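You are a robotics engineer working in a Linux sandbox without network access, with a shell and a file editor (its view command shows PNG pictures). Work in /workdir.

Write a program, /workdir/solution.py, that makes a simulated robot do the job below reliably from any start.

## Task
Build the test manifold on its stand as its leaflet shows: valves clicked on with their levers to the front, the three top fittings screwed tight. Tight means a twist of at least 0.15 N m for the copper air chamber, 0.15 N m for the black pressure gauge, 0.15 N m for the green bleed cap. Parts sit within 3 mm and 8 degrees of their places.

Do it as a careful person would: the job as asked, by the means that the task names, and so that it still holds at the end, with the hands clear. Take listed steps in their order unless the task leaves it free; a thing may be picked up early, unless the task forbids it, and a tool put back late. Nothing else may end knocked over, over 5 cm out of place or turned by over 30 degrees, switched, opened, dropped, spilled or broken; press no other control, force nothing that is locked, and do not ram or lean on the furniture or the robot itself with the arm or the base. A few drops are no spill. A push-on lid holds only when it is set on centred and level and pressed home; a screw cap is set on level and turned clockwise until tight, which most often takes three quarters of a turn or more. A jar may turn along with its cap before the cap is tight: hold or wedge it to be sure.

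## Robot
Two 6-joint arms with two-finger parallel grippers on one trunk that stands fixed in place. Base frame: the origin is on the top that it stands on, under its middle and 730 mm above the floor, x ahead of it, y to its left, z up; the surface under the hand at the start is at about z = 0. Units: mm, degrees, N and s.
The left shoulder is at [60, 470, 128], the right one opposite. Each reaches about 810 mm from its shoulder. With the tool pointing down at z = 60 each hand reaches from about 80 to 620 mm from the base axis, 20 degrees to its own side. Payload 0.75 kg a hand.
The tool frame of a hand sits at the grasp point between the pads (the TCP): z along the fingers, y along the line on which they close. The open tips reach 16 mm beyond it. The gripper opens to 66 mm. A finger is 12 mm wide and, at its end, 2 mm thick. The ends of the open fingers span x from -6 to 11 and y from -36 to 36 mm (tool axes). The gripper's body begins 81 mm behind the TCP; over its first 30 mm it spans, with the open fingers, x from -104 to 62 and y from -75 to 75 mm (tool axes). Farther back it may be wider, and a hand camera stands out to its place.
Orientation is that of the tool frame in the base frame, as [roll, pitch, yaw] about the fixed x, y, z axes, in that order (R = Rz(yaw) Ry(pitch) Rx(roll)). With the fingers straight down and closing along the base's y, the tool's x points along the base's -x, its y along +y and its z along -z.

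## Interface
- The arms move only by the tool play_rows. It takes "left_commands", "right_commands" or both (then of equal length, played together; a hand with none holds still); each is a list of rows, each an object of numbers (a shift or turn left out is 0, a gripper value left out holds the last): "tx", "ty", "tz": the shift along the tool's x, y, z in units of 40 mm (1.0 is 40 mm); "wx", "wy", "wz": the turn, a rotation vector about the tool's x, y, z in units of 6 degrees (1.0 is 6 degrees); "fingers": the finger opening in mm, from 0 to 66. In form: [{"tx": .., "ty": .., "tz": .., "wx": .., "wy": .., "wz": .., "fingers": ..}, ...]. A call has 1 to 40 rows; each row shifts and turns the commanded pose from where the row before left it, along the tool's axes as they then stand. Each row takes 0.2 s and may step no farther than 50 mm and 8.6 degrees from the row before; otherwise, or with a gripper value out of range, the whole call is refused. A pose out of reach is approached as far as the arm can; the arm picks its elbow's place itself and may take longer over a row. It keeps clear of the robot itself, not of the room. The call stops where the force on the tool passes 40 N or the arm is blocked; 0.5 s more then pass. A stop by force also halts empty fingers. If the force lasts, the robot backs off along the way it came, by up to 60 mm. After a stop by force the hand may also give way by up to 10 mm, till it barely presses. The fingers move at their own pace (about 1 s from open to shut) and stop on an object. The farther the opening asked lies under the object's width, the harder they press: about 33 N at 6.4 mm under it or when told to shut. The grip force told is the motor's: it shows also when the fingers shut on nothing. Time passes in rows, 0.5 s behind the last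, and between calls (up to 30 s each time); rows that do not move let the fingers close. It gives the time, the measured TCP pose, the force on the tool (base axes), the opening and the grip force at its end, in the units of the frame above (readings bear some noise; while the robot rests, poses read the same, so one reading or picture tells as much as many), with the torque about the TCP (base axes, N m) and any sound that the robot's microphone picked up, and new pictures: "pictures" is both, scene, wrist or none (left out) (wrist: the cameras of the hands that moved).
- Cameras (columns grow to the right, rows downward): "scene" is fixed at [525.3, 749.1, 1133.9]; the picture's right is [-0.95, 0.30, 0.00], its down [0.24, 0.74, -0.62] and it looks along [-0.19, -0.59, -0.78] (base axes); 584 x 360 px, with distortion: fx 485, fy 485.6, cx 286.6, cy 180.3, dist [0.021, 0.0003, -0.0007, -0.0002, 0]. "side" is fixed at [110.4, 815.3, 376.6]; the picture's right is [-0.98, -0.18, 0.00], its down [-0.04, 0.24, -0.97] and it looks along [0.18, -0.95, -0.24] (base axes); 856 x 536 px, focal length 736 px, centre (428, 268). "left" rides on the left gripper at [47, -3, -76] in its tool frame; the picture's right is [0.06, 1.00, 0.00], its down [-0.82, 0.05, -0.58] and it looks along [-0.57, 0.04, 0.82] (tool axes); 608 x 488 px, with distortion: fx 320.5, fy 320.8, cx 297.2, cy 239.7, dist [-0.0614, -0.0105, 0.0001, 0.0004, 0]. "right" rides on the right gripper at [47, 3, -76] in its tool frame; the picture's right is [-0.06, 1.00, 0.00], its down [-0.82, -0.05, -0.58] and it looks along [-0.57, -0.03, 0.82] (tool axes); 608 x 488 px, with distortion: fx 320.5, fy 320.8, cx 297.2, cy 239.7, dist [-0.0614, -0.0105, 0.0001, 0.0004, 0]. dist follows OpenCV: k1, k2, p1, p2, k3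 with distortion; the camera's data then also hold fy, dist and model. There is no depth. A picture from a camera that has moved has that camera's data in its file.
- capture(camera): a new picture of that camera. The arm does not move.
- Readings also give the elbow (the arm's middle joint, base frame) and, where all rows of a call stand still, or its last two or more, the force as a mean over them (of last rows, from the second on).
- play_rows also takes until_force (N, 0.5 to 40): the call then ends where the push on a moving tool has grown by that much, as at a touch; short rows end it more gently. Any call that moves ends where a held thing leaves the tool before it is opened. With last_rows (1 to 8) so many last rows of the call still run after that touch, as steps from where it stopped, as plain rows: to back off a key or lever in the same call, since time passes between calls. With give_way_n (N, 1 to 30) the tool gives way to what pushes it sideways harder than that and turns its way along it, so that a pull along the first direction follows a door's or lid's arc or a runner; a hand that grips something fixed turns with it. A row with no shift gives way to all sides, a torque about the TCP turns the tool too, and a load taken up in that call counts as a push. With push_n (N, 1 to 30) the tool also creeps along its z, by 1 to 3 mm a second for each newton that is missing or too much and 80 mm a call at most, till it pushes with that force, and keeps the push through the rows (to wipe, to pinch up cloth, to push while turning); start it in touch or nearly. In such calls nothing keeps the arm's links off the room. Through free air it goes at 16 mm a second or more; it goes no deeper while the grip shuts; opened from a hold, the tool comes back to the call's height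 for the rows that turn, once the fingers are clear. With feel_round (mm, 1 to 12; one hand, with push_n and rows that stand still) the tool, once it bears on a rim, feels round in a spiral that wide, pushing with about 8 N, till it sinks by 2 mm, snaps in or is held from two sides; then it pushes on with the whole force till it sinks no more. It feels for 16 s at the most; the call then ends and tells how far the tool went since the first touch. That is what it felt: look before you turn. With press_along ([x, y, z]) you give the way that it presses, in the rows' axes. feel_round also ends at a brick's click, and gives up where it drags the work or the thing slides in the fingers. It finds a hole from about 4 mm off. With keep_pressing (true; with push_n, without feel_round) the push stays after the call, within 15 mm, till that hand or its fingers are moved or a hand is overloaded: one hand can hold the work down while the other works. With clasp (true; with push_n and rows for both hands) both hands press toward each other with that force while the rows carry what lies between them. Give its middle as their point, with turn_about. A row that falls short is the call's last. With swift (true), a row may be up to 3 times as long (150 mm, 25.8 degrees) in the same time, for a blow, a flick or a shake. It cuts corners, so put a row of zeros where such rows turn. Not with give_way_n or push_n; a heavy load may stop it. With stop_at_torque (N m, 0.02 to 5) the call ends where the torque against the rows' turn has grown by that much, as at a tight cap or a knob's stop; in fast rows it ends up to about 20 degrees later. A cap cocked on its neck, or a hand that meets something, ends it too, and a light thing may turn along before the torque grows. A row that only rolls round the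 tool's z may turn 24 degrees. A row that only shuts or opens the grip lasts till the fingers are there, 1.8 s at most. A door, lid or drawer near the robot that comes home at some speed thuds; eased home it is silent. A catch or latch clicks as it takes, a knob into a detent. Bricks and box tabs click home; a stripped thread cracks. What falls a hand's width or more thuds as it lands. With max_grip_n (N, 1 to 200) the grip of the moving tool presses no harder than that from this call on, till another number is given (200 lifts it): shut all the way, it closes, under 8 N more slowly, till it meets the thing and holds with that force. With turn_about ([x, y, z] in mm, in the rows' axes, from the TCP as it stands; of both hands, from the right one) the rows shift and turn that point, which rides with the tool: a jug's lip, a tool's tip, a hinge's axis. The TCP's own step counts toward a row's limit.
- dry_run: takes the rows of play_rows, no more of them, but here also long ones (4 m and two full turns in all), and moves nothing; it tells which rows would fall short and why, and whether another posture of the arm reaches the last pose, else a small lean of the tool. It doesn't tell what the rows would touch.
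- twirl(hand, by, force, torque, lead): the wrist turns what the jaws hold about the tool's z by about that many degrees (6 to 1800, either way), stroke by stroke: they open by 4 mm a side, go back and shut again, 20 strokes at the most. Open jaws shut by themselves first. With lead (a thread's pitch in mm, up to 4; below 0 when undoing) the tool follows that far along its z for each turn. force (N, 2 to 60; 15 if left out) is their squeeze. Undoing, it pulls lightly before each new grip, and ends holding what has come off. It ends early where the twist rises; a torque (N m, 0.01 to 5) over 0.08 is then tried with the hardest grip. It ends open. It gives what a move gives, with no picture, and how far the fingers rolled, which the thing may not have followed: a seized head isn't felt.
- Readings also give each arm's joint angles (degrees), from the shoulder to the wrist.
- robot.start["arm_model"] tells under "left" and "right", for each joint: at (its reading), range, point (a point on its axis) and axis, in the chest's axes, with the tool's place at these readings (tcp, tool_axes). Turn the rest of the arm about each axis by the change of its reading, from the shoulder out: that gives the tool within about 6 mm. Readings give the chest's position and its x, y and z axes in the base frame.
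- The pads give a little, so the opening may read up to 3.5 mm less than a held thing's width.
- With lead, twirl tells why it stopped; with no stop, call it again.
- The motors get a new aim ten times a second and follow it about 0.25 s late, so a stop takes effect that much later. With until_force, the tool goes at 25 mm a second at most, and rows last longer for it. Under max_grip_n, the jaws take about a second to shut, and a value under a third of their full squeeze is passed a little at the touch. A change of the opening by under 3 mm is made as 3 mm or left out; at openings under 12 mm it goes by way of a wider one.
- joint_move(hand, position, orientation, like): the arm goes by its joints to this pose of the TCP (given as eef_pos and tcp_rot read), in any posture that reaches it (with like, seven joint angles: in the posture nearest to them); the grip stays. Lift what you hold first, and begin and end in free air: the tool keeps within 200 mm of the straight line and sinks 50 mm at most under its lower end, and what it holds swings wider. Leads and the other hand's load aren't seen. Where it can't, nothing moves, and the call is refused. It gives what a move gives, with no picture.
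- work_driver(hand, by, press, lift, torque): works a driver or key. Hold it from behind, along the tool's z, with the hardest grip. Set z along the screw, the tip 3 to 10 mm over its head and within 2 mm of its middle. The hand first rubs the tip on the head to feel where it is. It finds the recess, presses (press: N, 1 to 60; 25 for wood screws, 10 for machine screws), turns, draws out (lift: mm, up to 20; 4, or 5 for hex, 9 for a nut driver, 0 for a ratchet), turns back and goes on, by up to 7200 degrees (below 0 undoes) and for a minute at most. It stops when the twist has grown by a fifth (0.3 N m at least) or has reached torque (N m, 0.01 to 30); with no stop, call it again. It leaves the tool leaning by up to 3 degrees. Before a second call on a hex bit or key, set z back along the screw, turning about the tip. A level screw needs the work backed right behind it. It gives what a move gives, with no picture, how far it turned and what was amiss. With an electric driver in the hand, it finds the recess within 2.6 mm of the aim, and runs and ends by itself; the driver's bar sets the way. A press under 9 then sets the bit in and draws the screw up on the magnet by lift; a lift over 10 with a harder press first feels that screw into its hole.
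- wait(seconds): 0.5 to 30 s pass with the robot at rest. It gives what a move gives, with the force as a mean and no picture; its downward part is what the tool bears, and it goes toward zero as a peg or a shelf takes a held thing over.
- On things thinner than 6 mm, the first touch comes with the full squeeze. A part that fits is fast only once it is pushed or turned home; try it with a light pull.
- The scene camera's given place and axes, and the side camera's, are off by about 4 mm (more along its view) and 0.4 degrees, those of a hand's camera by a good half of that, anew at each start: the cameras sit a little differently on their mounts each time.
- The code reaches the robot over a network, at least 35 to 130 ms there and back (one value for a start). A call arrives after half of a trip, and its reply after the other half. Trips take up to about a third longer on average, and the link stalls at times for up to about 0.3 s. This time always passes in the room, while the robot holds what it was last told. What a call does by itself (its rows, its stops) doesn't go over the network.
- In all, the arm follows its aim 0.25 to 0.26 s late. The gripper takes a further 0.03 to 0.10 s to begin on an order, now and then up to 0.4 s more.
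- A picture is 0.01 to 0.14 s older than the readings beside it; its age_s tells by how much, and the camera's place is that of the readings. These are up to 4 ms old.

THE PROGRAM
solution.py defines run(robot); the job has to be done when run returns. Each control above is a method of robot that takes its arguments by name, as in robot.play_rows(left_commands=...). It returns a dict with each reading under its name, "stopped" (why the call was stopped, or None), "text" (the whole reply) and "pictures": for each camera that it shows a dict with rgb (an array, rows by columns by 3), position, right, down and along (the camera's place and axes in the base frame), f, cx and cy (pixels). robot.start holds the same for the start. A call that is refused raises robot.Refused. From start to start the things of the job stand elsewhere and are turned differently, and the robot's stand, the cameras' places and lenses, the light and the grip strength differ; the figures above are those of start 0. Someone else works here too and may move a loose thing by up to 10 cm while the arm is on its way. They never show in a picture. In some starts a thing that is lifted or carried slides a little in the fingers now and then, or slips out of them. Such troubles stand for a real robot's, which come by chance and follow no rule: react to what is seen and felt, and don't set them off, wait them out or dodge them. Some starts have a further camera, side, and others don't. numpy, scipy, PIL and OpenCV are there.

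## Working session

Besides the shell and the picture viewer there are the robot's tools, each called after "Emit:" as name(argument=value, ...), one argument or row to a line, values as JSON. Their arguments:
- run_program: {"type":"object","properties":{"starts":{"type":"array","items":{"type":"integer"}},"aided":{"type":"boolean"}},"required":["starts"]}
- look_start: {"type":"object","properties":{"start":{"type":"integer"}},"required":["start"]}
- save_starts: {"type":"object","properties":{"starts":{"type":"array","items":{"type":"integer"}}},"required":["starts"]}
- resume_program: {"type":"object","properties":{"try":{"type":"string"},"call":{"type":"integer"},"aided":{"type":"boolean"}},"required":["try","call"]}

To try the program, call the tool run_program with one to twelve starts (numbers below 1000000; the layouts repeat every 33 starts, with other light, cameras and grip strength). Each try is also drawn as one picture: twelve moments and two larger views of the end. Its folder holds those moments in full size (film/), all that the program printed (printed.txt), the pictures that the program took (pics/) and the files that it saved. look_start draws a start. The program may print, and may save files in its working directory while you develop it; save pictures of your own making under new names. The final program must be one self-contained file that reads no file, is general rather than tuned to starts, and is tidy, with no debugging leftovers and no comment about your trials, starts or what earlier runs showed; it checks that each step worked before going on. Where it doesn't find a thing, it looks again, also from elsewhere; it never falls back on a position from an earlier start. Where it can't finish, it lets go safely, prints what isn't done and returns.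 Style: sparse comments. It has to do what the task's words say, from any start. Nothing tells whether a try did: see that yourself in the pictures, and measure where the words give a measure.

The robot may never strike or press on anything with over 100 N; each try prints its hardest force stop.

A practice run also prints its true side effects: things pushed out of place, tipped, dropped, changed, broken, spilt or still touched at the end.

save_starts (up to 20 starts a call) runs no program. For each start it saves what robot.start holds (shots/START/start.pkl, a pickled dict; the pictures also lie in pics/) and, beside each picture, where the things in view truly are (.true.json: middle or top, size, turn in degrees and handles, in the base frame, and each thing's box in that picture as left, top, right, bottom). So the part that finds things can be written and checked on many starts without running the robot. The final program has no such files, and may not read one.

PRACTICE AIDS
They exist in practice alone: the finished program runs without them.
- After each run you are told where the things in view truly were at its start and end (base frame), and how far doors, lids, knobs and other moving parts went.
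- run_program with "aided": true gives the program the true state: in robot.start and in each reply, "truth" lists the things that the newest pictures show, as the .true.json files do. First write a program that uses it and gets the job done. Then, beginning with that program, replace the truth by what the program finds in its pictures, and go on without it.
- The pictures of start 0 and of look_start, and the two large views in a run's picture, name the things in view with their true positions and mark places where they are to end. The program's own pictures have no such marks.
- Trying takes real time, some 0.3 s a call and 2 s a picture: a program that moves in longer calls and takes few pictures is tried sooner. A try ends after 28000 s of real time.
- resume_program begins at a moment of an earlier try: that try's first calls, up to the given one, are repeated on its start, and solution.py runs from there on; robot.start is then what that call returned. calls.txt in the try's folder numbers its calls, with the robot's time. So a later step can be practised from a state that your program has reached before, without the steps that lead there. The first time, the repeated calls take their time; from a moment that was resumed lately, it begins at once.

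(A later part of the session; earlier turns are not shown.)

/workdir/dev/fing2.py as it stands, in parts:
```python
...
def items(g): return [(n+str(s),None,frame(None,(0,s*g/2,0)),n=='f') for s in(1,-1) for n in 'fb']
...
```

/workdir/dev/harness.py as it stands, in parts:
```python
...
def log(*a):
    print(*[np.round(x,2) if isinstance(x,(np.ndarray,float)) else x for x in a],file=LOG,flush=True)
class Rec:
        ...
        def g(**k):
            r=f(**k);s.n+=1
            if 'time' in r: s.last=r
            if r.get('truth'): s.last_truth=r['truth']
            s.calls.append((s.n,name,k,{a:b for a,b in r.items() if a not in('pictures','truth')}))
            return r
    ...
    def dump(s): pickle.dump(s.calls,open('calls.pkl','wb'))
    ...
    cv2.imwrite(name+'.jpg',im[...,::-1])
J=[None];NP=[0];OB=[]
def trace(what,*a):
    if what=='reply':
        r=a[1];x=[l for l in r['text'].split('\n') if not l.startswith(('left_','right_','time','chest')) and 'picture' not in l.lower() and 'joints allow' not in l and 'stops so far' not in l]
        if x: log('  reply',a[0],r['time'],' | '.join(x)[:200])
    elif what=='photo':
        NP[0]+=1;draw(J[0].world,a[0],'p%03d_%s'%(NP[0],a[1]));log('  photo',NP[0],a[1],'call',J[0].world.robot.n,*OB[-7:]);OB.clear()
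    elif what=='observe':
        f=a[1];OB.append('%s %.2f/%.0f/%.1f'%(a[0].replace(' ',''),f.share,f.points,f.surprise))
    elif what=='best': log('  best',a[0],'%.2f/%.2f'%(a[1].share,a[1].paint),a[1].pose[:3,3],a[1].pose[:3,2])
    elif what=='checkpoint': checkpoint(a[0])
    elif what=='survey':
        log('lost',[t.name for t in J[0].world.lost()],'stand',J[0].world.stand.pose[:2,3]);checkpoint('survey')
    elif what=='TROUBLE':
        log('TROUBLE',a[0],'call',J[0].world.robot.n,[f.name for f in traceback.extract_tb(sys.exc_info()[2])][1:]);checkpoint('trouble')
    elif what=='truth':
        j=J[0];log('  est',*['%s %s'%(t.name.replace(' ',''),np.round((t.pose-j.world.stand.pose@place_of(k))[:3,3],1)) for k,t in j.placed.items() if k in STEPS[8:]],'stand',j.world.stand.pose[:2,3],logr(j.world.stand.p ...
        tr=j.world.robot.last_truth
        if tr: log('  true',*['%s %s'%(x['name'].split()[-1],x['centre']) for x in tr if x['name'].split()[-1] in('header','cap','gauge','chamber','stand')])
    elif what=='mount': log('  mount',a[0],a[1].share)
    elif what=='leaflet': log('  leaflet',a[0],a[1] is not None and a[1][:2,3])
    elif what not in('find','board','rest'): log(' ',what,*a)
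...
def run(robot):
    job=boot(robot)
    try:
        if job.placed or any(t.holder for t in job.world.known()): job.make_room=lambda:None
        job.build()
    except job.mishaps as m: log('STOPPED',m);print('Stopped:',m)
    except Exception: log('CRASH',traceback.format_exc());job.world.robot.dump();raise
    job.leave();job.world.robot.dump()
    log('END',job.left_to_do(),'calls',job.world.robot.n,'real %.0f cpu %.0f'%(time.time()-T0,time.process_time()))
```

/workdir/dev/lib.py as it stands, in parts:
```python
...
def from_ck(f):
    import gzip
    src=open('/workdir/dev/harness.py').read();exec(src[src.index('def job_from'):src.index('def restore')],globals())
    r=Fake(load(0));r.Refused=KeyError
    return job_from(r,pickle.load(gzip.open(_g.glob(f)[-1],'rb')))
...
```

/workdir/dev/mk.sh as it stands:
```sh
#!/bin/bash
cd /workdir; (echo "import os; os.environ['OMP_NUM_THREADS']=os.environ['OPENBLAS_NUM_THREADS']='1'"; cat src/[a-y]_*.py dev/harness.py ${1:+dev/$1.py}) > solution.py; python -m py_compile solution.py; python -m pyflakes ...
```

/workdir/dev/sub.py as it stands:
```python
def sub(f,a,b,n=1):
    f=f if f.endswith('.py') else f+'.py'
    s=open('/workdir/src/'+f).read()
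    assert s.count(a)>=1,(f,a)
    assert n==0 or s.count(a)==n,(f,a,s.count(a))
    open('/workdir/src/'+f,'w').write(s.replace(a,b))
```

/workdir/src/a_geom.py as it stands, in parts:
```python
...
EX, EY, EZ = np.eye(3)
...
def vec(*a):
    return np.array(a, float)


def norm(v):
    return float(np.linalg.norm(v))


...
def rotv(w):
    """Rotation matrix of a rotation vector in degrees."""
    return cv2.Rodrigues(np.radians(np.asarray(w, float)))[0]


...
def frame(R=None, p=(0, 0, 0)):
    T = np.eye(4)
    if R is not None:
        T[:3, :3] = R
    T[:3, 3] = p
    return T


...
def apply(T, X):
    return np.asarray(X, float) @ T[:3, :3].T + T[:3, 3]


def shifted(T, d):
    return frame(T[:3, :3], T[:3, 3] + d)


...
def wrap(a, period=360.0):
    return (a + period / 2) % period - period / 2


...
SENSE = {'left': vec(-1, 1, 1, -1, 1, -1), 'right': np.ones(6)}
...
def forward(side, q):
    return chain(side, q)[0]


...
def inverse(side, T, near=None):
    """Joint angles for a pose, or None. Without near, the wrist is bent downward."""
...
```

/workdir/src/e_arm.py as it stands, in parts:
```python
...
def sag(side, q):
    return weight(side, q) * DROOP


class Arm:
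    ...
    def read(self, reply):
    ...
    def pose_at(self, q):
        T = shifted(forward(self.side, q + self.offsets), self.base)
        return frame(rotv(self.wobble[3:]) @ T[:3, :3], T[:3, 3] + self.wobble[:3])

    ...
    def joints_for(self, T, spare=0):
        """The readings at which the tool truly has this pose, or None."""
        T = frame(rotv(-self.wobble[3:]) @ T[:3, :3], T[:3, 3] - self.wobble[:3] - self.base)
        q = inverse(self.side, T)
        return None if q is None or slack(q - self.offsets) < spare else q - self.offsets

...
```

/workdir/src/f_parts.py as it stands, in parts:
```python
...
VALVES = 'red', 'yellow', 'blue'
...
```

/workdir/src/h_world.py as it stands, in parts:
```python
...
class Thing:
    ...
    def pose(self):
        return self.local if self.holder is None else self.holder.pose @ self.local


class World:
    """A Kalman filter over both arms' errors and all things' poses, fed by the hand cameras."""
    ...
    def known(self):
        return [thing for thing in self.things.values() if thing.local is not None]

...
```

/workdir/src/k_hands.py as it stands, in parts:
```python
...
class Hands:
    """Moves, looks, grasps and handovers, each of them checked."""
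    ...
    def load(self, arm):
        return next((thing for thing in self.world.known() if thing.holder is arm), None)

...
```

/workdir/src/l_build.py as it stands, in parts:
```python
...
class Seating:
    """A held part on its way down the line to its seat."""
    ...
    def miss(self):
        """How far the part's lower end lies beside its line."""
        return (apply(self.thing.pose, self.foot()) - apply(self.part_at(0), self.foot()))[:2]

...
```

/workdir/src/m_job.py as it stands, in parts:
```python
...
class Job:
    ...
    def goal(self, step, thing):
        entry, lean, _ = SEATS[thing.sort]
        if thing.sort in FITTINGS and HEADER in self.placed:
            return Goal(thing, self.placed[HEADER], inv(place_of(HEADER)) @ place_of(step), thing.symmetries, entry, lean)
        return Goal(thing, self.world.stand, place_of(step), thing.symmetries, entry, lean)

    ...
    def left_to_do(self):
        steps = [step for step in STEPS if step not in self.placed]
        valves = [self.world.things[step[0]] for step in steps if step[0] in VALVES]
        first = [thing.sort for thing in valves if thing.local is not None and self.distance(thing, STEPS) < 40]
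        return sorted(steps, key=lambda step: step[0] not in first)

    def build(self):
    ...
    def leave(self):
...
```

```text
truly, at the end (base frame, mm): copper pipe middle [513.0, 189.0, 62.0], turned -101.0 degrees; copper pipe middle [458.0, 199.0, 62.0], turned -101.0 degrees; copper pipe middle [403.0, 210.0, 62.0], turned -101.0 degrees; foam pipe sleeve middle [173.0, -68.0, 27.0], turned 168.0 degrees; foam pipe sleeve middle [172.0, -6.0, 27.0], turned 97.0 degrees; brass header middle [161.0, -264.0, 32.0], turned 109.0 degrees; red shut-off valve middle [342.0, 110.0, 25.0], turned -103.0 degrees; yellow shut-off valve middle [285.0, 148.0, 47.0], turned -101.0 degrees; blue shut-off valve middle [529.0, 107.0, 22.0], turned -17.0 degrees; copper air chamber middle [487.0, -195.0, 14.0], turned 176.0 degrees; black pressure gauge middle [392.0, -485.0, 19.0], turned 96.0 degrees; green bleed cap middle [219.0, -443.0, 14.0], turned 156.0 degrees; fittings peg board middle [370.0, -325.0, 11.0], turned -90.0 degrees; red key box middle [260.0, 375.0, 15.0], turned -87.0 degrees; blue touch-up pot middle [355.0, 375.0, 24.0], turned -90.0 degrees; yellow knob box middle [260.0, 465.0, 18.0], turned -87.0 degrees
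Traceback (most recent call last):
  File "solution.py", line 2691, in run
    job.build()
    ~~~~~~~~~^^
  File "solution.py", line 2570, in build
    self.make_room()
    ~~~~~~~~~~~~~~^^
  File "solution.py", line 2409, in make_room
    self.attempt(self.put_aside, thing)
    ~~~~~~~~~~~~^^^^^^^^^^^^^^^^^^^^^^^
  File "solution.py", line 2328, in attempt
    return action(*args)
  File "solution.py", line 2396, in put_aside
    seating.lower(0)
    ~~~~~~~~~~~~~^^^
  File "solution.py", line 2205, in lower
    sunk = self.push(force, float(np.clip(self.rise - max(depth, 0), 2.0, 4 if self.goal.threaded else 12)))
  File "solution.py", line 2158, in push
    trace('push', force, self.rise, self.miss(), self.thing.pose[:2, 2], arm.force, 'T' * self.touching)
                                                                                    ~~~~^~~~~~~~~~~~~~~
TypeError: can't multiply sequence by non-int of type 'numpy.bool'

start 17: the program crashed; ended at 127 s after 52 calls; force stops 0; side effects: manifold lagging is still touched; picture: runs/031_start17/film.png
truly, at the start (base frame, mm): copper pipe middle [338.0, 212.0, 62.0], turned -68.0 degrees; copper pipe middle [286.0, 192.0, 62.0], turned -68.0 degrees; copper pipe middle [234.0, 171.0, 62.0], turned -68.0 degrees; foam pipe sleeve middle [48.0, 192.0, 16.0], turned 45.0 degrees; foam pipe sleeve middle [407.0, 94.0, 27.0], turned 117.0 degrees; brass header middle [197.0, -169.0, 32.0], turned 2.0 degrees; red shut-off valve middle [217.0, 70.0, 26.0], turned -5.0 degrees; yellow shut-off valve middle [118.0, 35.0, 23.0], turned -123.0 degrees; blue shut-off valve middle [386.0, 144.0, 27.0], turned -162.0 degrees; copper air chamber middle [237.0, -446.0, 14.0], turned -153.0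 degrees; black pressure gauge middle [437.0, -97.0, 19.0], turned 16.0 degrees; green bleed cap middle [422.0, -356.0, 26.0], turned -178.0 degrees; pipe peg board middle [246.0, 133.0, 15.0], turned -68.0 degrees; fittings peg board middle [375.0, -320.0, 11.0], turned -92.0 degrees; blue touch-up pot middle [355.0, 375.0, 24.0], turned -90.0 degrees; owners label middle [470.0, 385.0, 75.0], turned -90.0 degrees
truly, at the end (base frame, mm): copper pipe middle [338.0, 212.0, 62.0], turned -68.0 degrees; copper pipe middle [286.0, 192.0, 62.0], turned -68.0 degrees; copper pipe middle [234.0, 171.0, 62.0], turned -68.0 degrees; foam pipe sleeve middle [48.0, 192.0, 16.0], turned 45.0 degrees; foam pipe sleeve middle [176.0, -54.0, 27.0], turned 96.0 degrees; brass header middle [197.0, -169.0, 32.0], turned 2.0 degrees; red shut-off valve middle [217.0, 70.0, 26.0], turned -5.0 degrees; yellow shut-off valve middle [118.0, 35.0, 23.0], turned -123.0 degrees; blue shut-off valve middle [386.0, 144.0, 27.0], turned -162.0 degrees; copper air chamber middle [237.0, -446.0, 14.0], turned -153.0 degrees; black pressure gauge middle [437.0, -97.0, 19.0], turned 16.0 degrees; green bleed cap middle [422.0, -356.0, 26.0], turned -178.0 degrees; pipe peg board middle [246.0, 133.0, 15.0], turned -68.0 degrees; fittings peg board middle [375.0, -320.0, 11.0], turned -92.0 degrees; red key box middle [260.0, 375.0, 15.0], turned -87.0 degrees
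Traceback (most recent call last):
  File "solution.py", line 2691, in run
    job.build()
    ~~~~~~~~~^^
  File "solution.py", line 2570, in build
    self.make_room()
    ~~~~~~~~~~~~~~^^
  File "solution.py", line 2409, in make_room
    self.attempt(self.put_aside, thing)
    ~~~~~~~~~~~~^^^^^^^^^^^^^^^^^^^^^^^
  File "solution.py", line 2328, in attempt
    return action(*args)
  File "solution.py", line 2396, in put_aside
    seating.lower(0)
    ~~~~~~~~~~~~~^^^
  File "solution.py", line 2205, in lower
    sunk = self.push(force, float(np.clip(self.rise - max(depth, 0), 2.0, 4 if self.goal.threaded else 12)))
  File "solution.py", line 2158, in push
    trace('push', force, self.rise, self.miss(), self.thing.pose[:2, 2], arm.force, 'T' * self.touching)
                                                                                    ~~~~^~~~~~~~~~~~~~~
TypeError: can't multiply sequence by non-int of type 'numpy.bool'

start 18: the program crashed; ended at 125 s after 51 calls; force stops 0; side effects: manifold lagging is still touched; picture: runs/031_start18/film.png
truly, at the start (base frame, mm): copper pipe middle [423.0, 151.0, 62.0], turned -101.0 degrees; copper pipe middle [368.0, 161.0, 62.0], turned -101.0 degrees; copper pipe middle [313.0, 171.0, 62.0], turned -101.0 degrees; foam pipe sleeve middle [183.0, -82.0, 27.0], turned 142.0 degrees; foam pipe sleeve middle [214.0, -130.0, 16.0], turned 82.0 degrees; brass header middle [352.0, -321.0, 44.0], turned -101.0 degrees; red shut-off valve middle [296.0, 90.0, 26.0], turned -71.0 degrees; yellow shut-off valve middle [143.0, 131.0, 17.0], turned 171.0 degrees; blue shut-off valve middle [447.0, 53.0, 21.0], turned -29.0 degrees; copper air chamber middle [440.0, -238.0, 14.0], turned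 70.0 degrees; black pressure gauge middle [444.0, -396.0, 31.0], turned -109.0 degrees; green bleed cap middle [462.0, -149.0, 14.0], turned -157.0 degrees; pipe peg board middle [303.0, 133.0, 15.0], turned -101.0 degrees; owners label middle [420.0, 335.0, 75.0], turned -90.0 degrees; blue touch-up pot middle [305.0, 325.0, 24.0], turned -90.0 degrees; label feeder middle [446.0, 335.0, 38.0], turned -90.0 degrees
truly, at the end (base frame, mm): copper pipe middle [423.0, 151.0, 62.0], turned -101.0 degrees; copper pipe middle [368.0, 161.0, 62.0], turned -101.0 degrees; copper pipe middle [313.0, 171.0, 62.0], turned -101.0 degrees; foam pipe sleeve middle [183.0, -82.0, 27.0], turned 142.0 degrees; foam pipe sleeve middle [156.0, -218.0, 16.0], turned -180.0 degrees; brass header middle [352.0, -321.0, 44.0], turned -101.0 degrees; red shut-off valve middle [296.0, 90.0, 26.0], turned -71.0 degrees; yellow shut-off valve middle [143.0, 131.0, 17.0], turned 171.0 degrees; blue shut-off valve middle [447.0, 53.0, 21.0], turned -29.0 degrees; copper air chamber middle [440.0, -238.0, 14.0], turned 70.0 degrees; black pressure gauge middle [444.0, -396.0, 31.0], turned -109.0 degrees; green bleed cap middle [462.0, -149.0, 14.0], turned -157.0 degrees; fittings peg board middle [313.0, -392.0, 11.0], turned -92.0 degrees; red key box middle [210.0, 325.0, 15.0], turned -87.0 degrees; blue touch-up pot middle [305.0, 325.0, 24.0], turned -90.0 degrees; yellow knob box middle [210.0, 415.0, 18.0], turned -87.0 degrees
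Traceback (most recent call last):
  File "solution.py", line 2691, in run
    job.build()
    ~~~~~~~~~^^
  File "solution.py", line 2570, in build
    self.make_room()
    ~~~~~~~~~~~~~~^^
  File "solution.py", line 2409, in make_room
    self.attempt(self.put_aside, thing)
    ~~~~~~~~~~~~^^^^^^^^^^^^^^^^^^^^^^^
  File "solution.py", line 2328, in attempt
    return action(*args)
  File "solution.py", line 2396, in put_aside
    seating.lower(0)
    ~~~~~~~~~~~~~^^^
  File "solution.py", line 2205, in lower
    sunk = self.push(force, float(np.clip(self.rise - max(depth, 0), 2.0, 4 if self.goal.threaded else 12)))
  File "solution.py", line 2158, in push
    trace('push', force, self.rise, self.miss(), self.thing.pose[:2, 2], arm.force, 'T' * self.touching)
                                                                                    ~~~~^~~~~~~~~~~~~~~
TypeError: can't multiply sequence by non-int of type 'numpy.bool'

start 20: the program crashed; ended at 204 s after 90 calls; force stops 0; side effects: manifold red valve is still touched; picture: runs/031_start20/film.png
truly, at the start (base frame, mm): copper pipe middle [481.0, 196.0, 62.0], turned -89.0 degrees; copper pipe middle [425.0, 195.0, 62.0], turned -89.0 degrees; copper pipe middle [369.0, 194.0, 62.0], turned -89.0 degrees; foam pipe sleeve middle [173.0, 104.0, 27.0], turned 127.0 degrees; foam pipe sleeve middle [302.0, -37.0, 27.0], turned -89.0 degrees; brass header middle [472.0, -460.0, 32.0], turned -9.0 degrees; red shut-off valve middle [449.0, 107.0, 26.0], turned -40.0 degrees; yellow shut-off valve middle [330.0, 106.0, 26.0], turned -68.0 degrees; blue shut-off valve middle [527.0, 123.0, 20.0], turned 0.0 degrees; copper air chamber middle [172.0, -224.0, 14.0], turned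 -135.0 degrees; black pressure gauge middle [165.0, -132.0, 19.0], turned -24.0 degrees; green bleed cap middle [411.0, -275.0, 26.0], turned 37.0 degrees; pipe peg board middle [367.0, 154.0, 15.0], turned -89.0 degrees; owners label middle [470.0, 385.0, 75.0], turned -90.0 degrees; blue touch-up pot middle [355.0, 375.0, 24.0], turned -90.0 degrees; red key box middle [260.0, 375.0, 15.0], turned -87.0 degrees
truly, at the end (base frame, mm): copper pipe middle [481.0, 196.0, 62.0], turned -89.0 degrees; copper pipe middle [425.0, 195.0, 62.0], turned -89.0 degrees; copper pipe middle [369.0, 194.0, 62.0], turned -89.0 degrees; foam pipe sleeve middle [173.0, 104.0, 27.0], turned 127.0 degrees; foam pipe sleeve middle [302.0, -37.0, 27.0], turned -89.0 degrees; brass header middle [472.0, -460.0, 32.0], turned -9.0 degrees; red shut-off valve middle [354.0, -10.0, 75.0], turned -91.0 degrees; yellow shut-off valve middle [330.0, 106.0, 26.0], turned -68.0 degrees; blue shut-off valve middle [527.0, 123.0, 20.0], turned 0.0 degrees; copper air chamber middle [172.0, -224.0, 14.0], turned -135.0 degrees; black pressure gauge middle [165.0, -132.0, 19.0], turned -24.0 degrees; green bleed cap middle [411.0, -275.0, 26.0], turned 37.0 degrees; pipe peg board middle [367.0, 154.0, 15.0], turned -89.0 degrees; red key box middle [260.0, 375.0, 15.0], turned -87.0 degrees; blue touch-up pot middle [355.0, 375.0, 24.0], turned -90.0 degrees; yellow knob box middle [260.0, 465.0, 18.0], turned -87.0 degrees
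Traceback (most recent call last):
  File "solution.py", line 2691, in run
    job.build()
    ~~~~~~~~~^^
  File "solution.py", line 2575, in build
    self.attempt(self.install, self.left_to_do()[0])
    ~~~~~~~~~~~~^^^^^^^^^^^^^^^^^^^^^^^^^^^^^^^^^^^^
  File "solution.py", line 2328, in attempt
    return action(*args)
  File "solution.py", line 2500, in install
    seating = Seating(hands, goal, hands.take_in_place(goal)) if begun else self.set_on(goal)
                                                                            ~~~~~~~~~~~^^^^^^
  File "solution.py", line 2487, in set_on
    seating.enter()
    ~~~~~~~~~~~~~^^
  File "solution.py", line 2191, in enter
    self.lower(0, -4 if goal.threaded else goal.entry - 11)
    ~~~~~~~~~~^^^^^^^^^^^^^^^^^^^^^^^^^^^^^^^^^^^^^^^^^^^^^
  File "solution.py", line 2205, in lower
    sunk = self.push(force, float(np.clip(self.rise - max(depth, 0), 2.0, 4 if self.goal.threaded else 12)))
  File "solution.py", line 2158, in push
    trace('push', force, self.rise, self.miss(), self.thing.pose[:2, 2], arm.force, 'T' * self.touching)
                                                                                    ~~~~^~~~~~~~~~~~~~~
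TypeError: can't multiply sequence by non-int of type 'numpy.bool'

start 21: the program crashed; ended at 185 s after 82 calls; force stops 0; side effects: manifold red valve is still touched; picture: runs/031_start21/film.png
truly, at the start (base frame, mm): copper pipe middle [440.0, 168.0, 62.0], turned -106.0 degrees; copper pipe middle [386.0, 183.0, 62.0], turned -106.0 degrees; copper pipe middle [332.0, 199.0, 62.0], turned -106.0 degrees; foam pipe sleeve middle [577.0, 160.0, 27.0], turned 65.0 degrees; foam pipe sleeve middle [160.0, -109.0, 27.0], turned -162.0 degrees; brass header middle [300.0, -449.0, 39.0], turned 105.0 degrees; red shut-off valve middle [282.0, 131.0, 26.0], turned -144.0 degrees; yellow shut-off valve middle [148.0, 168.0, 19.0], turned -132.0 degrees; blue shut-off valve middle [458.0, 87.0, 22.0], turned -34.0 degrees; copper air chamber middle [273.0, -229.0, 14.0], turned 71.0 degrees; black pressure gauge middle [432.0, -98.0, 25.0], turned -94.0 degrees; green bleed cap middle [470.0, -182.0, 14.0], turned 56.0 degrees; pipe peg board middle [318.0, 161.0, 15.0], turned -106.0 degrees; owners label middle [470.0, 385.0, 75.0], turned -90.0 degrees; blue touch-up pot middle [355.0, 375.0, 24.0], turned -90.0 degrees; red key box middle [260.0, 375.0, 15.0], turned -87.0 degrees
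truly, at the end (base frame, mm): copper pipe middle [440.0, 167.0, 62.0], turned -106.0 degrees; copper pipe middle [386.0, 183.0, 62.0], turned -106.0 degrees; copper pipe middle [332.0, 199.0, 62.0], turned -106.0 degrees; foam pipe sleeve middle [577.0, 160.0, 27.0], turned 65.0 degrees; foam pipe sleeve middle [160.0, -109.0, 27.0], turned -162.0 degrees; brass header middle [300.0, -449.0, 39.0], turned 105.0 degrees; red shut-off valve middle [353.0, -10.0, 76.0], turned -91.0 degrees; yellow shut-off valve middle [148.0, 168.0, 19.0], turned -132.0 degrees; blue shut-off valve middle [458.0, 87.0, 22.0], turned -34.0 degrees; copper air chamber middle [273.0, -229.0, 14.0], turned 71.0 degrees; black pressure gauge middle [432.0, -98.0, 25.0], turned -94.0 degrees; green bleed cap middle [470.0, -182.0, 14.0], turned 56.0 degrees; pipe peg board middle [318.0, 161.0, 15.0], turned -106.0 degrees; red key box middle [260.0, 375.0, 15.0], turned -87.0 degrees; blue touch-up pot middle [355.0, 375.0, 24.0], turned -90.0 degrees; yellow knob box middle [260.0, 465.0, 18.0], turned -87.0 degrees
Traceback (most recent call last):
  File "solution.py", line 2691, in run
    job.build()
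    ~~~~~~~~~^^
  File "solution.py", line 2575, in build
    self.attempt(self.install, self.left_to_do()[0])
    ~~~~~~~~~~~~^^^^^^^^^^^^^^^^^^^^^^^^^^^^^^^^^^^^
  File "solution.py", line 2328, in attempt
    return action(*args)
  File "solution.py", line 2500, in install
    seating = Seating(hands, goal, hands.take_in_place(goal)) if begun else self.set_on(goal)
                                                                            ~~~~~~~~~~~^^^^^^
  File "solution.py", line 2487, in set_on
    seating.enter()
    ~~~~~~~~~~~~~^^
  File "solution.py", line 2191, in enter
    self.lower(0, -4 if goal.threaded else goal.entry - 11)
    ~~~~~~~~~~^^^^^^^^^^^^^^^^^^^^^^^^^^^^^^^^^^^^^^^^^^^^^
  File "solution.py", line 2205, in lower
    sunk = self.push(force, float(np.clip(self.rise - max(depth, 0), 2.0, 4 if self.goal.threaded else 12)))
  File "solution.py", line 2158, in push
    trace('push', force, self.rise, self.miss(), self.thing.pose[:2, 2], arm.force, 'T' * self.touching)
                                                                                    ~~~~^~~~~~~~~~~~~~~
TypeError: can't multiply sequence by non-int of type 'numpy.bool'

start 25: the program crashed; ended at 125 s after 52 calls; force stops 0; side effects: manifold red valve is still touched; picture: runs/031_start25/film.png
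truly, at the start (base frame, mm): copper pipe middle [507.0, 214.0, 62.0], turned -89.0 degrees; copper pipe middle [451.0, 214.0, 62.0], turned -89.0 degrees; copper pipe middle [395.0, 213.0, 62.0], turned -89.0 degrees; foam pipe sleeve middle [188.0, -31.0, 27.0], turned 87.0 degrees; foam pipe sleeve middle [192.0, 228.0, 27.0], turned -30.0 degrees; brass header middle [272.0, -203.0, 22.0], turned 113.0 degrees; red shut-off valve middle [417.0, 131.0, 47.0], turned -89.0 degrees; yellow shut-off valve middle [269.0, 126.0, 27.0], turned 4.0 degrees; blue shut-off valve middle [492.0, 132.0, 47.0], turned -89.0 degrees; copper air chamber middle [231.0, -321.0, 25.0], turned 72.0 degrees; black pressure gauge middle [366.0, -424.0, 19.0], turned 128.0 degrees; green bleed cap middle [221.0, -93.0, 14.0], turned -98.0 degrees; pipe peg board middle [393.0, 173.0, 15.0], turned -89.0 degrees; fittings peg board middle [363.0, -314.0, 11.0], turned -88.0 degrees; blue touch-up pot middle [355.0, 375.0, 24.0], turned -90.0 degrees; owners label middle [470.0, 385.0, 75.0], turned -90.0 degrees
truly, at the end (base frame, mm): copper pipe middle [507.0, 214.0, 62.0], turned -89.0 degrees; copper pipe middle [451.0, 214.0, 62.0], turned -89.0 degrees; copper pipe middle [395.0, 213.0, 62.0], turned -89.0 degrees; foam pipe sleeve middle [188.0, -31.0, 27.0], turned 87.0 degrees; foam pipe sleeve middle [192.0, 228.0, 27.0], turned -30.0 degrees; brass header middle [272.0, -203.0, 22.0], turned 113.0 degrees; red shut-off valve middle [357.0, -8.0, 84.0], turned -97.0 degrees; yellow shut-off valve middle [269.0, 126.0, 27.0], turned 4.0 degrees; blue shut-off valve middle [492.0, 132.0, 47.0], turned -89.0 degrees; copper air chamber middle [231.0, -321.0, 25.0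], turned 72.0 degrees; black pressure gauge middle [366.0, -424.0, 19.0], turned 128.0 degrees; green bleed cap middle [221.0, -93.0, 14.0], turned -98.0 degrees; pipe peg board middle [393.0, 173.0, 15.0], turned -89.0 degrees; leaflet middle [660.0, -45.0, 133.0], turned -88.0 degrees; fittings peg board middle [363.0, -314.0, 11.0], turned -88.0 degrees; blue touch-up pot middle [355.0, 375.0, 24.0], turned -90.0 degrees
Traceback (most recent call last):
  File "solution.py", line 2691, in run
    job.build()
    ~~~~~~~~~^^
  File "solution.py", line 2575, in build
    self.attempt(self.install, self.left_to_do()[0])
    ~~~~~~~~~~~~^^^^^^^^^^^^^^^^^^^^^^^^^^^^^^^^^^^^
  File "solution.py", line 2328, in attempt
    return action(*args)
  File "solution.py", line 2500, in install
    seating = Seating(hands, goal, hands.take_in_place(goal)) if begun else self.set_on(goal)
                                                                            ~~~~~~~~~~~^^^^^^
  File "solution.py", line 2487, in set_on
    seating.enter()
    ~~~~~~~~~~~~~^^
  File "solution.py", line 2190, in enter
    if self.peck():
       ~~~~~~~~~^^
  File "solution.py", line 2167, in peck
    sunk = self.push(max(0, presses - 1) * (0.7 if self.thing.sort == 'sleeve' else 1.5), ahead)
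  File "solution.py", line 2158, in push
    trace('push', force, self.rise, self.miss(), self.thing.pose[:2, 2], arm.force, 'T' * self.touching)
                                                                                    ~~~~^~~~~~~~~~~~~~~
TypeError: can't multiply sequence by non-int of type 'numpy.bool'

start 29: the program crashed; ended at 176 s after 75 calls; force stops 0; side effects: manifold red valve is still touched; picture: runs/031_start29/film.png
truly, at the start (base frame, mm): copper pipe middle [516.0, 154.0, 62.0], turned -97.0 degrees; copper pipe middle [460.0, 161.0, 62.0], turned -97.0 degrees; copper pipe middle [405.0, 169.0, 62.0], turned -97.0 degrees; foam pipe sleeve middle [180.0, 153.0, 27.0], turned 42.0 degrees; foam pipe sleeve middle [450.0, 22.0, 27.0], turned 83.0 degrees; brass header middle [190.0, -311.0, 39.0], turned 116.0 degrees; red shut-off valve middle [367.0, 69.0, 26.0], turned -44.0 degrees; yellow shut-off valve middle [258.0, 72.0, 22.0], turned -82.0 degrees; blue shut-off valve middle [459.0, 80.0, 26.0], turned 146.0 degrees; copper air chamber middle [509.0, -149.0, 14.0], turned -75.0 degrees; black pressure gauge middle [271.0, -24.0, 19.0], turned -19.0 degrees; green bleed cap middle [391.0, -289.0, 26.0], turned -150.0 degrees; pipe peg board middle [397.0, 129.0, 15.0], turned -97.0 degrees; blue touch-up pot middle [355.0, 375.0, 24.0], turned -90.0 degrees; owners label middle [470.0, 385.0, 75.0], turned -90.0 degrees; red key box middle [260.0, 375.0, 15.0], turned -87.0 degrees
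truly, at the end (base frame, mm): copper pipe middle [516.0, 154.0, 62.0], turned -97.0 degrees; copper pipe middle [460.0, 161.0, 62.0], turned -97.0 degrees; copper pipe middle [405.0, 169.0, 62.0], turned -97.0 degrees; foam pipe sleeve middle [180.0, 153.0, 27.0], turned 42.0 degrees; foam pipe sleeve middle [450.0, 22.0, 27.0], turned 83.0 degrees; brass header middle [190.0, -311.0, 39.0], turned 116.0 degrees; red shut-off valve middle [353.0, -11.0, 76.0], turned -82.0 degrees; yellow shut-off valve middle [258.0, 72.0, 22.0], turned -82.0 degrees; blue shut-off valve middle [459.0, 80.0, 26.0], turned 146.0 degrees; copper air chamber middle [509.0, -149.0, 14.0], turned -75.0 degrees; black pressure gauge middle [271.0, -24.0, 19.0], turned -19.0 degrees; green bleed cap middle [391.0, -289.0, 26.0], turned -150.0 degrees; pipe peg board middle [397.0, 129.0, 15.0], turned -97.0 degrees; red key box middle [260.0, 375.0, 15.0], turned -87.0 degrees; blue touch-up pot middle [355.0, 375.0, 24.0], turned -90.0 degrees; yellow knob box middle [260.0, 465.0, 18.0], turned -87.0 degrees
Traceback (most recent call last):
  File "solution.py", line 2691, in run
    job.build()
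    ~~~~~~~~~^^
  File "solution.py", line 2575, in build
    self.attempt(self.install, self.left_to_do()[0])
    ~~~~~~~~~~~~^^^^^^^^^^^^^^^^^^^^^^^^^^^^^^^^^^^^
  File "solution.py", line 2328, in attempt
    return action(*args)
  File "solution.py", line 2500, in install
    seating = Seating(hands, goal, hands.take_in_place(goal)) if begun else self.set_on(goal)
                                                                            ~~~~~~~~~~~^^^^^^
  File "solution.py", line 2487, in set_on
    seating.enter()
    ~~~~~~~~~~~~~^^
  File "solution.py", line 2191, in enter
    self.lower(0, -4 if goal.threaded else goal.entry - 11)
    ~~~~~~~~~~^^^^^^^^^^^^^^^^^^^^^^^^^^^^^^^^^^^^^^^^^^^^^
  File "solution.py", line 2205, in lower
    sunk = self.push(force, float(np.clip(self.rise - max(depth, 0), 2.0, 4 if self.goal.threaded else 12)))
  File "solution.py", line 2158, in push
    trace('push', force, self.rise, self.miss(), self.thing.pose[:2, 2], arm.force, 'T' * self.touching)
                                                                                    ~~~~^~~~~~~~~~~~~~~
TypeError: can't multiply sequence by non-int of type 'numpy.bool'

start 30: the program crashed; ended at 121 s after 49 calls; force stops 0; side effects: manifold header is still touched; picture: runs/031_start30/film.png
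truly, at the start (base frame, mm): copper pipe middle [432.0, 154.0, 62.0], turned -78.0 degrees; copper pipe middle [378.0, 142.0, 62.0], turned -78.0 degrees; copper pipe middle [323.0, 131.0, 62.0], turned -78.0 degrees; foam pipe sleeve middle [329.0, -57.0, 29.0], turned 34.0 degrees; foam pipe sleeve middle [241.0, 107.0, 39.0], turned -14.0 degrees; brass header middle [323.0, -179.0, 44.0], turned -140.0 degrees; red shut-off valve middle [374.0, 27.0, 26.0], turned 17.0 degrees; yellow shut-off valve middle [210.0, 14.0, 26.0], turned 172.0 degrees; blue shut-off valve middle [481.0, 48.0, 22.0], turned -64.0 degrees; copper air chamber middle [262.0, -290.0, 14.0], turned 124.0 degrees; black pressure gauge middle [452.0, -468.0, 31.0], turned -52.0 degrees; green bleed cap middle [164.0, -383.0, 14.0], turned 129.0 degrees; pipe peg board middle [328.0, 91.0, 15.0], turned -78.0 degrees; blue touch-up pot middle [355.0, 275.0, 24.0], turned -90.0 degrees; owners label middle [470.0, 285.0, 75.0], turned -90.0 degrees; red key box middle [260.0, 275.0, 15.0], turned -87.0 degrees
truly, at the end (base frame, mm): copper pipe middle [432.0, 154.0, 62.0], turned -78.0 degrees; copper pipe middle [378.0, 142.0, 62.0], turned -78.0 degrees; copper pipe middle [323.0, 131.0, 62.0], turned -78.0 degrees; foam pipe sleeve middle [329.0, -58.0, 29.0], turned 34.0 degrees; foam pipe sleeve middle [241.0, 107.0, 39.0], turned -14.0 degrees; brass header middle [157.0, -193.0, 32.0], turned -90.0 degrees; red shut-off valve middle [374.0, 27.0, 26.0], turned 17.0 degrees; yellow shut-off valve middle [210.0, 14.0, 26.0], turned 172.0 degrees; blue shut-off valve middle [481.0, 48.0, 22.0], turned -64.0 degrees; copper air chamber middle [262.0, -290.0, 14.0], turned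 124.0 degrees; black pressure gauge middle [452.0, -468.0, 31.0], turned -52.0 degrees; green bleed cap middle [164.0, -383.0, 14.0], turned 129.0 degrees; yellow knob box middle [260.0, 365.0, 18.0], turned -87.0 degrees; red key box middle [260.0, 275.0, 15.0], turned -87.0 degrees; green touch-up pot middle [355.0, 365.0, 24.0], turned -90.0 degrees; blue touch-up pot middle [355.0, 275.0, 24.0], turned -90.0 degrees
Traceback (most recent call last):
  File "solution.py", line 2691, in run
    job.build()
    ~~~~~~~~~^^
  File "solution.py", line 2570, in build
    self.make_room()
    ~~~~~~~~~~~~~~^^
  File "solution.py", line 2409, in make_room
    self.attempt(self.put_aside, thing)
    ~~~~~~~~~~~~^^^^^^^^^^^^^^^^^^^^^^^
  File "solution.py", line 2328, in attempt
    return action(*args)
  File "solution.py", line 2396, in put_aside
    seating.lower(0)
    ~~~~~~~~~~~~~^^^
  File "solution.py", line 2205, in lower
    sunk = self.push(force, float(np.clip(self.rise - max(depth, 0), 2.0, 4 if self.goal.threaded else 12)))
  File "solution.py", line 2158, in push
    trace('push', force, self.rise, self.miss(), self.thing.pose[:2, 2], arm.force, 'T' * self.touching)
                                                                                    ~~~~^~~~~~~~~~~~~~~
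TypeError: can't multiply sequence by non-int of type 'numpy.bool'

start 32: the program crashed; ended at 143 s after 56 calls; force stops 0; side effects: manifold header is still touched; picture: runs/031_start32/film.png
truly, at the start (base frame, mm): copper pipe middle [390.0, 219.0, 62.0], turned -80.0 degrees; copper pipe middle [335.0, 209.0, 62.0], turned -80.0 degrees; copper pipe middle [280.0, 199.0, 62.0], turned -80.0 degrees; foam pipe sleeve middle [210.0, 23.0, 27.0], turned 101.0 degrees; foam pipe sleeve middle [182.0, -64.0, 27.0], turned -57.0 degrees; brass header middle [397.0, -63.0, 44.0], turned 81.0 degrees; red shut-off valve middle [315.0, 122.0, 47.0], turned -80.0 degrees; yellow shut-off valve middle [207.0, 112.0, 47.0], turned -30.0 degrees; blue shut-off valve middle [388.0, 135.0, 47.0], turned -80.0 degrees; copper air chamber middle [482.0, -448.0, 14.0], turned 104.0 degrees; black pressure gauge middle [252.0, -412.0, 19.0], turned 163.0 degrees; green bleed cap middle [242.0, -225.0, 14.0], turned -148.0 degrees; pipe peg board middle [284.0, 159.0, 15.0], turned -80.0 degrees; blue touch-up pot middle [355.0, 375.0, 24.0], turned -90.0 degrees; owners label middle [470.0, 385.0, 75.0], turned -90.0 degrees; fittings peg board middle [370.0, -325.0, 11.0], turned -90.0 degrees
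truly, at the end (base frame, mm): copper pipe middle [390.0, 219.0, 62.0], turned -80.0 degrees; copper pipe middle [335.0, 209.0, 62.0], turned -80.0 degrees; copper pipe middle [280.0, 199.0, 62.0], turned -80.0 degrees; foam pipe sleeve middle [210.0, 23.0, 27.0], turned 101.0 degrees; foam pipe sleeve middle [182.0, -64.0, 27.0], turned -57.0 degrees; brass header middle [153.0, -243.0, 32.0], turned 90.0 degrees; red shut-off valve middle [315.0, 122.0, 47.0], turned -80.0 degrees; yellow shut-off valve middle [207.0, 112.0, 47.0], turned -30.0 degrees; blue shut-off valve middle [388.0, 135.0, 47.0], turned -80.0 degrees; copper air chamber middle [482.0, -448.0, 14.0], turned 104.0 degrees; black pressure gauge middle [252.0, -412.0, 19.0], turned 163.0 degrees; green bleed cap middle [242.0, -225.0, 14.0], turned -148.0 degrees; fittings peg board middle [370.0, -325.0, 11.0], turned -90.0 degrees; red key box middle [260.0, 375.0, 15.0], turned -87.0 degrees; blue touch-up pot middle [355.0, 375.0, 24.0], turned -90.0 degrees; yellow knob box middle [260.0, 465.0, 18.0], turned -87.0 degrees
Traceback (most recent call last):
  File "solution.py", line 2691, in run
    job.build()
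    ~~~~~~~~~^^
  File "solution.py", line 2570, in build
    self.make_room()
    ~~~~~~~~~~~~~~^^
  File "solution.py", line 2409, in make_room
    self.attempt(self.put_aside, thing)
    ~~~~~~~~~~~~^^^^^^^^^^^^^^^^^^^^^^^
  File "solution.py", line 2328, in attempt
    return action(*args)
  File "solution.py", line 2396, in put_aside
    seating.lower(0)
    ~~~~~~~~~~~~~^^^
  File "solution.py", line 2205, in lower
    sunk = self.push(force, float(np.clip(self.rise - max(depth, 0), 2.0, 4 if self.goal.threaded else 12)))
  File "solution.py", line 2158, in push
    trace('push', force, self.rise, self.miss(), self.thing.pose[:2, 2], arm.force, 'T' * self.touching)
                                                                                    ~~~~^~~~~~~~~~~~~~~
TypeError: can't multiply sequence by non-int of type 'numpy.bool'
```

```bash
cd /workdir/dev; python - <<'E'
from sub import sub
sub('l_build',"'T' * self.touching)","'T' if self.touching else '')")
s=open('harness.py').read()
s=s.replace("job.world.robot.dump();raise","job.world.robot.dump();print('CRASH');return")
open('harness.py','w').write(s)
E
./mk.sh; cd ..; for d in runs/031_*; do echo $d $(grep -E "^(lost|TROUBLE)" $d/log.txt | cut -c1-80); done; for s in 29 25; do awk '/checkpoint survey/,/CRASH/' runs/031_start$s/log.txt | cut -c1-150; done
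```

```text
runs/031_start11 lost [] stand [305.55 -89.7 ]
runs/031_start15 lost [] stand [308.46 -92.06]
runs/031_start16 lost [] stand [357.35 -89. ]
runs/031_start17 lost [] stand [359.88 -86.78]
runs/031_start18 lost [] stand [ 306.64 -143.67]
runs/031_start20 lost [] stand [355.95 -90.66]
runs/031_start21 lost ['gauge'] stand [362.48 -89.49]
runs/031_start25 lost [] stand [360.14 -88.19]
runs/031_start29 lost [] stand [354.26 -94.56]
runs/031_start30 lost [] stand [ 355.2 -189.18]
runs/031_start32 lost [] stand [357.76 -86.66]
runs/031_start5 lost [] stand [ 313.21 -188.56]
checkpoint survey 36 66.1 real 442 cpu 70
  pick red 1.11 left (13.3, -25, -90, 0, 19)
  photo 1 sight call 39 blue 0.84/76/1.5 chamber 0.79/51/0.4 sleeve1 0.94/32/0.3 red 0.96/89/0.4 yellow 0.99/52/0.5 gauge 0.95/40/0.7 red 0.84/163/1.3
  grip red 26.6 24.7 31.8
  photo 2 load call 46 red 0.70/113/1.0
  onward 1.06 (13.3, 25, 0, 0, 14) [ -1.77   6.83 -22.09] [ 0.27 -0.96  0.01]
  photo 3 load call 48 red 0.64/114/0.5
  photo 4 load call 50 red 0.84/119/1.6
  photo 5 load call 54 red 0.83/122/0.6
  grip red 26.6 25.5 32.3
  photo 6 load call 64 red 0.66/138/1.3
  photo 7 load call 65 red 0.79/112/1.0
  onward 0.0 None [-2.49 -1.   32.24] [ 0. -0. -1.]
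checkpoint hover 67 165.3 real 618 cpu 107
  peck (0, 0)
  photo 8 load call 70 stand 0.82/181/2.5 red 0.92/106/0.8
  push 0.0 21.2 [ 1.17 -0.94] [0.01 0.  ] [ 4.18  5.98 -0.36] 
  push 0.0 15.66 [ 0.22 -0.8 ] [0.01 0.  ] [ 3.98  6.03 -0.18] 
  push 0.0 12.66 [-0.83 -0.48] [0.01 0.  ] [3.34 4.31 2.1 ] 
  push 0 11.62 [-0.63 -0.45] [-0. -0.] [1.61 2.65 3.91] 
CRASH Traceback (most recent call last):
checkpoint survey 36 65.6 real 442 cpu 70
  pick red 0.24 left (13.3, 25, 0, 0, 1)
  photo 1 sight call 39 sleeve1 1.00/23/0.1 red 0.96/94/2.1 blue 0.92/115/0.9 sleeve2 1.00/29/0.6 yellow 0.87/93/0.8 blue 0.95/68/0.6 red 0.91/125/1.6
  grip red 26.6 25.6 32.8
  photo 2 load call 45 red 0.94/106/0.4
  onward 0.23 None [ 2.45  0.64 32.18] [ 0.01  0.   -1.  ]
checkpoint hover 46 118.0 real 513 cpu 84
  peck (0, 0)
  photo 3 load call 49 stand 0.67/219/1.5 red 0.93/97/0.4
  push 0.0 26.46 [2.13 1.05] [ 0.01 -0.  ] [ 4.19 -6.8  -0.68] 
  push 0.0 20.95 [2.3  1.61] [ 0.01 -0.  ] [ 4.16 -6.44  0.28] 
CRASH Traceback (most recent call last):
```

```bash
cd /workdir/dev; python - <<'E'
s=open('harness.py').read()
s=s.replace("""OB.clear()
""","""OB.clear();versus()
""").replace("J=[None];","""def versus():
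    w=J[0].world;tr=w.robot.last_truth
    for t in w.known() if tr else ():
        if t.holder is not None:
            P=t.pose;c=apply(P,(6.4,0,0)) if t.sort in VALVES else P[:3,3];x=min(tr,key=lambda x:norm(np.subtract(x.get('centre',(0,0,999)),c)))
            e=c-x['centre']-(w.stand.pose[:3,3]-np.round(w.stand.pose[:3,3]/(50,50,1)-(.2,.2,0))*(50,50,1)-(10,10,0))
            if norm(e)<40: log('    vs',t.name,np.round(e,1),'yaw %.0f tilt %s'%(wrap(math.degrees(math.atan2(P[1,0],P[0,0]))+90-x['yaw'],360),x.get('tilt')) if t.sort in VALVES and P[2,2]>.9 else '')
J=[None];""")
open('harness.py','w').write(s)
E
cat > smoke.py <<'E'
# runs the job's logic against a kinematic fake robot, without pictures
from lib import *
import sys,traceback
j=from_ck(sys.argv[1]);w=j.world;N=[0]
class R:
    Refused=KeyError
    def __init__(s): s.cmd={k:forward(k,a.aim) for k,a in w.arms.items()};s.q={k:a.q for k,a in w.arms.items()};s.gap={k:66. for k in w.arms};s.roll=0
    def play_rows(s,**o):
        side='left' if 'left_commands' in o else 'right';arm=w.arms[side];text='';N[0]+=1
        for r in o[side+'_commands']:
            s.cmd[side]=s.cmd[side]@frame(rotv(6*vec(r['wx'],r['wy'],r['wz'])),40*vec(r['tx'],r['ty'],r['tz']))
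            if 'fingers' in r:
                near=[t for t in w.known() if t is not w.stand and norm(t.pose[:3,3]-arm.pose[:3,3])<70]
                s.gap[side]=r['fingers'] or W[0]-1
            q=inverse(side,s.cmd[side],s.q[side])
            if q is not None: new=q-sag(side,q-sag(side,q))
            else: continue
            t=j.hands.load(arm)
            if t is not None and S[0] and S[0].thing is t:
                rise=(arm.pose_at(new)@t.local)[2,3]-S[0].goal.pose[2,3];floor=4 if S[0].goal.threaded else 0
                if rise<floor and norm(S[0].miss())<9:
                    text='heard: snap';q2=arm.joints_for(shifted(arm.pose_at(new),(floor-rise)*EZ));new=new if q2 is None else q2
            s.q[side]=new
        s.roll=s.roll+1 if 'stop_at_torque' in o else s.roll
        r={'stopped':None,'text':text,'pictures':{'left':0,'right':0}}
        for k in w.arms:
            T=forward(k,s.q[k]);r.update({k+'_tcp_rot':Rotation.from_matrix(T[:3,:3]).as_euler('xyz',degrees=True),k+'_eef_pos':T[:3,3],k+'_joint angles':np.insert(s.q[k]*SENSE[k],2,0),k+'_finger_gap':s.gap[k],k+'_finger_force':0,k+'_ft_force':(0,0,5*bool(text)),k+'_ft_torque':(0,0,.35*(s.roll>2))})
        return r
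r=R();W=[0];S=[None]
for a in w.arms.values(): a.robot=r
th=Hands.take_hold
def take_hold(s,arm,t,g): W[0]=g.width;r.roll=0;th(s,arm,t,g)
Hands.take_hold=take_hold
si=Seating.__init__
def init(s,*a): si(s,*a);S[0]=s
Seating.__init__=init
World.develop=lambda *a:None;World.observe=lambda *a,**k:True;World.recall=World.check_loose=lambda *a:None
def trace(what,*a):
    if what in('TROUBLE','pick'): print(what,*a,[f.name for f in traceback.extract_tb(sys.exc_info()[2])][1:] if what=='TROUBLE' else '')
off=Job.offset;K=[0]
def offset(s,st): K[0]+=1;return off(s,st)+3*(K[0]<8)
Job.offset=offset
j.build();j.leave();print('left',j.left_to_do(),N)
E
export OMP_NUM_THREADS=1 OPENBLAS_NUM_THREADS=1; time python smoke.py '/workdir/runs/031_start30/ck_survey*' 2>&1 | tail -40
```

```text
left [] [672]
real	0m56.280s
user	0m55.329s
sys	0m0.229s
```

```bash
cd /workdir/dev; ./mk.sh
```

```text
(no output)
```

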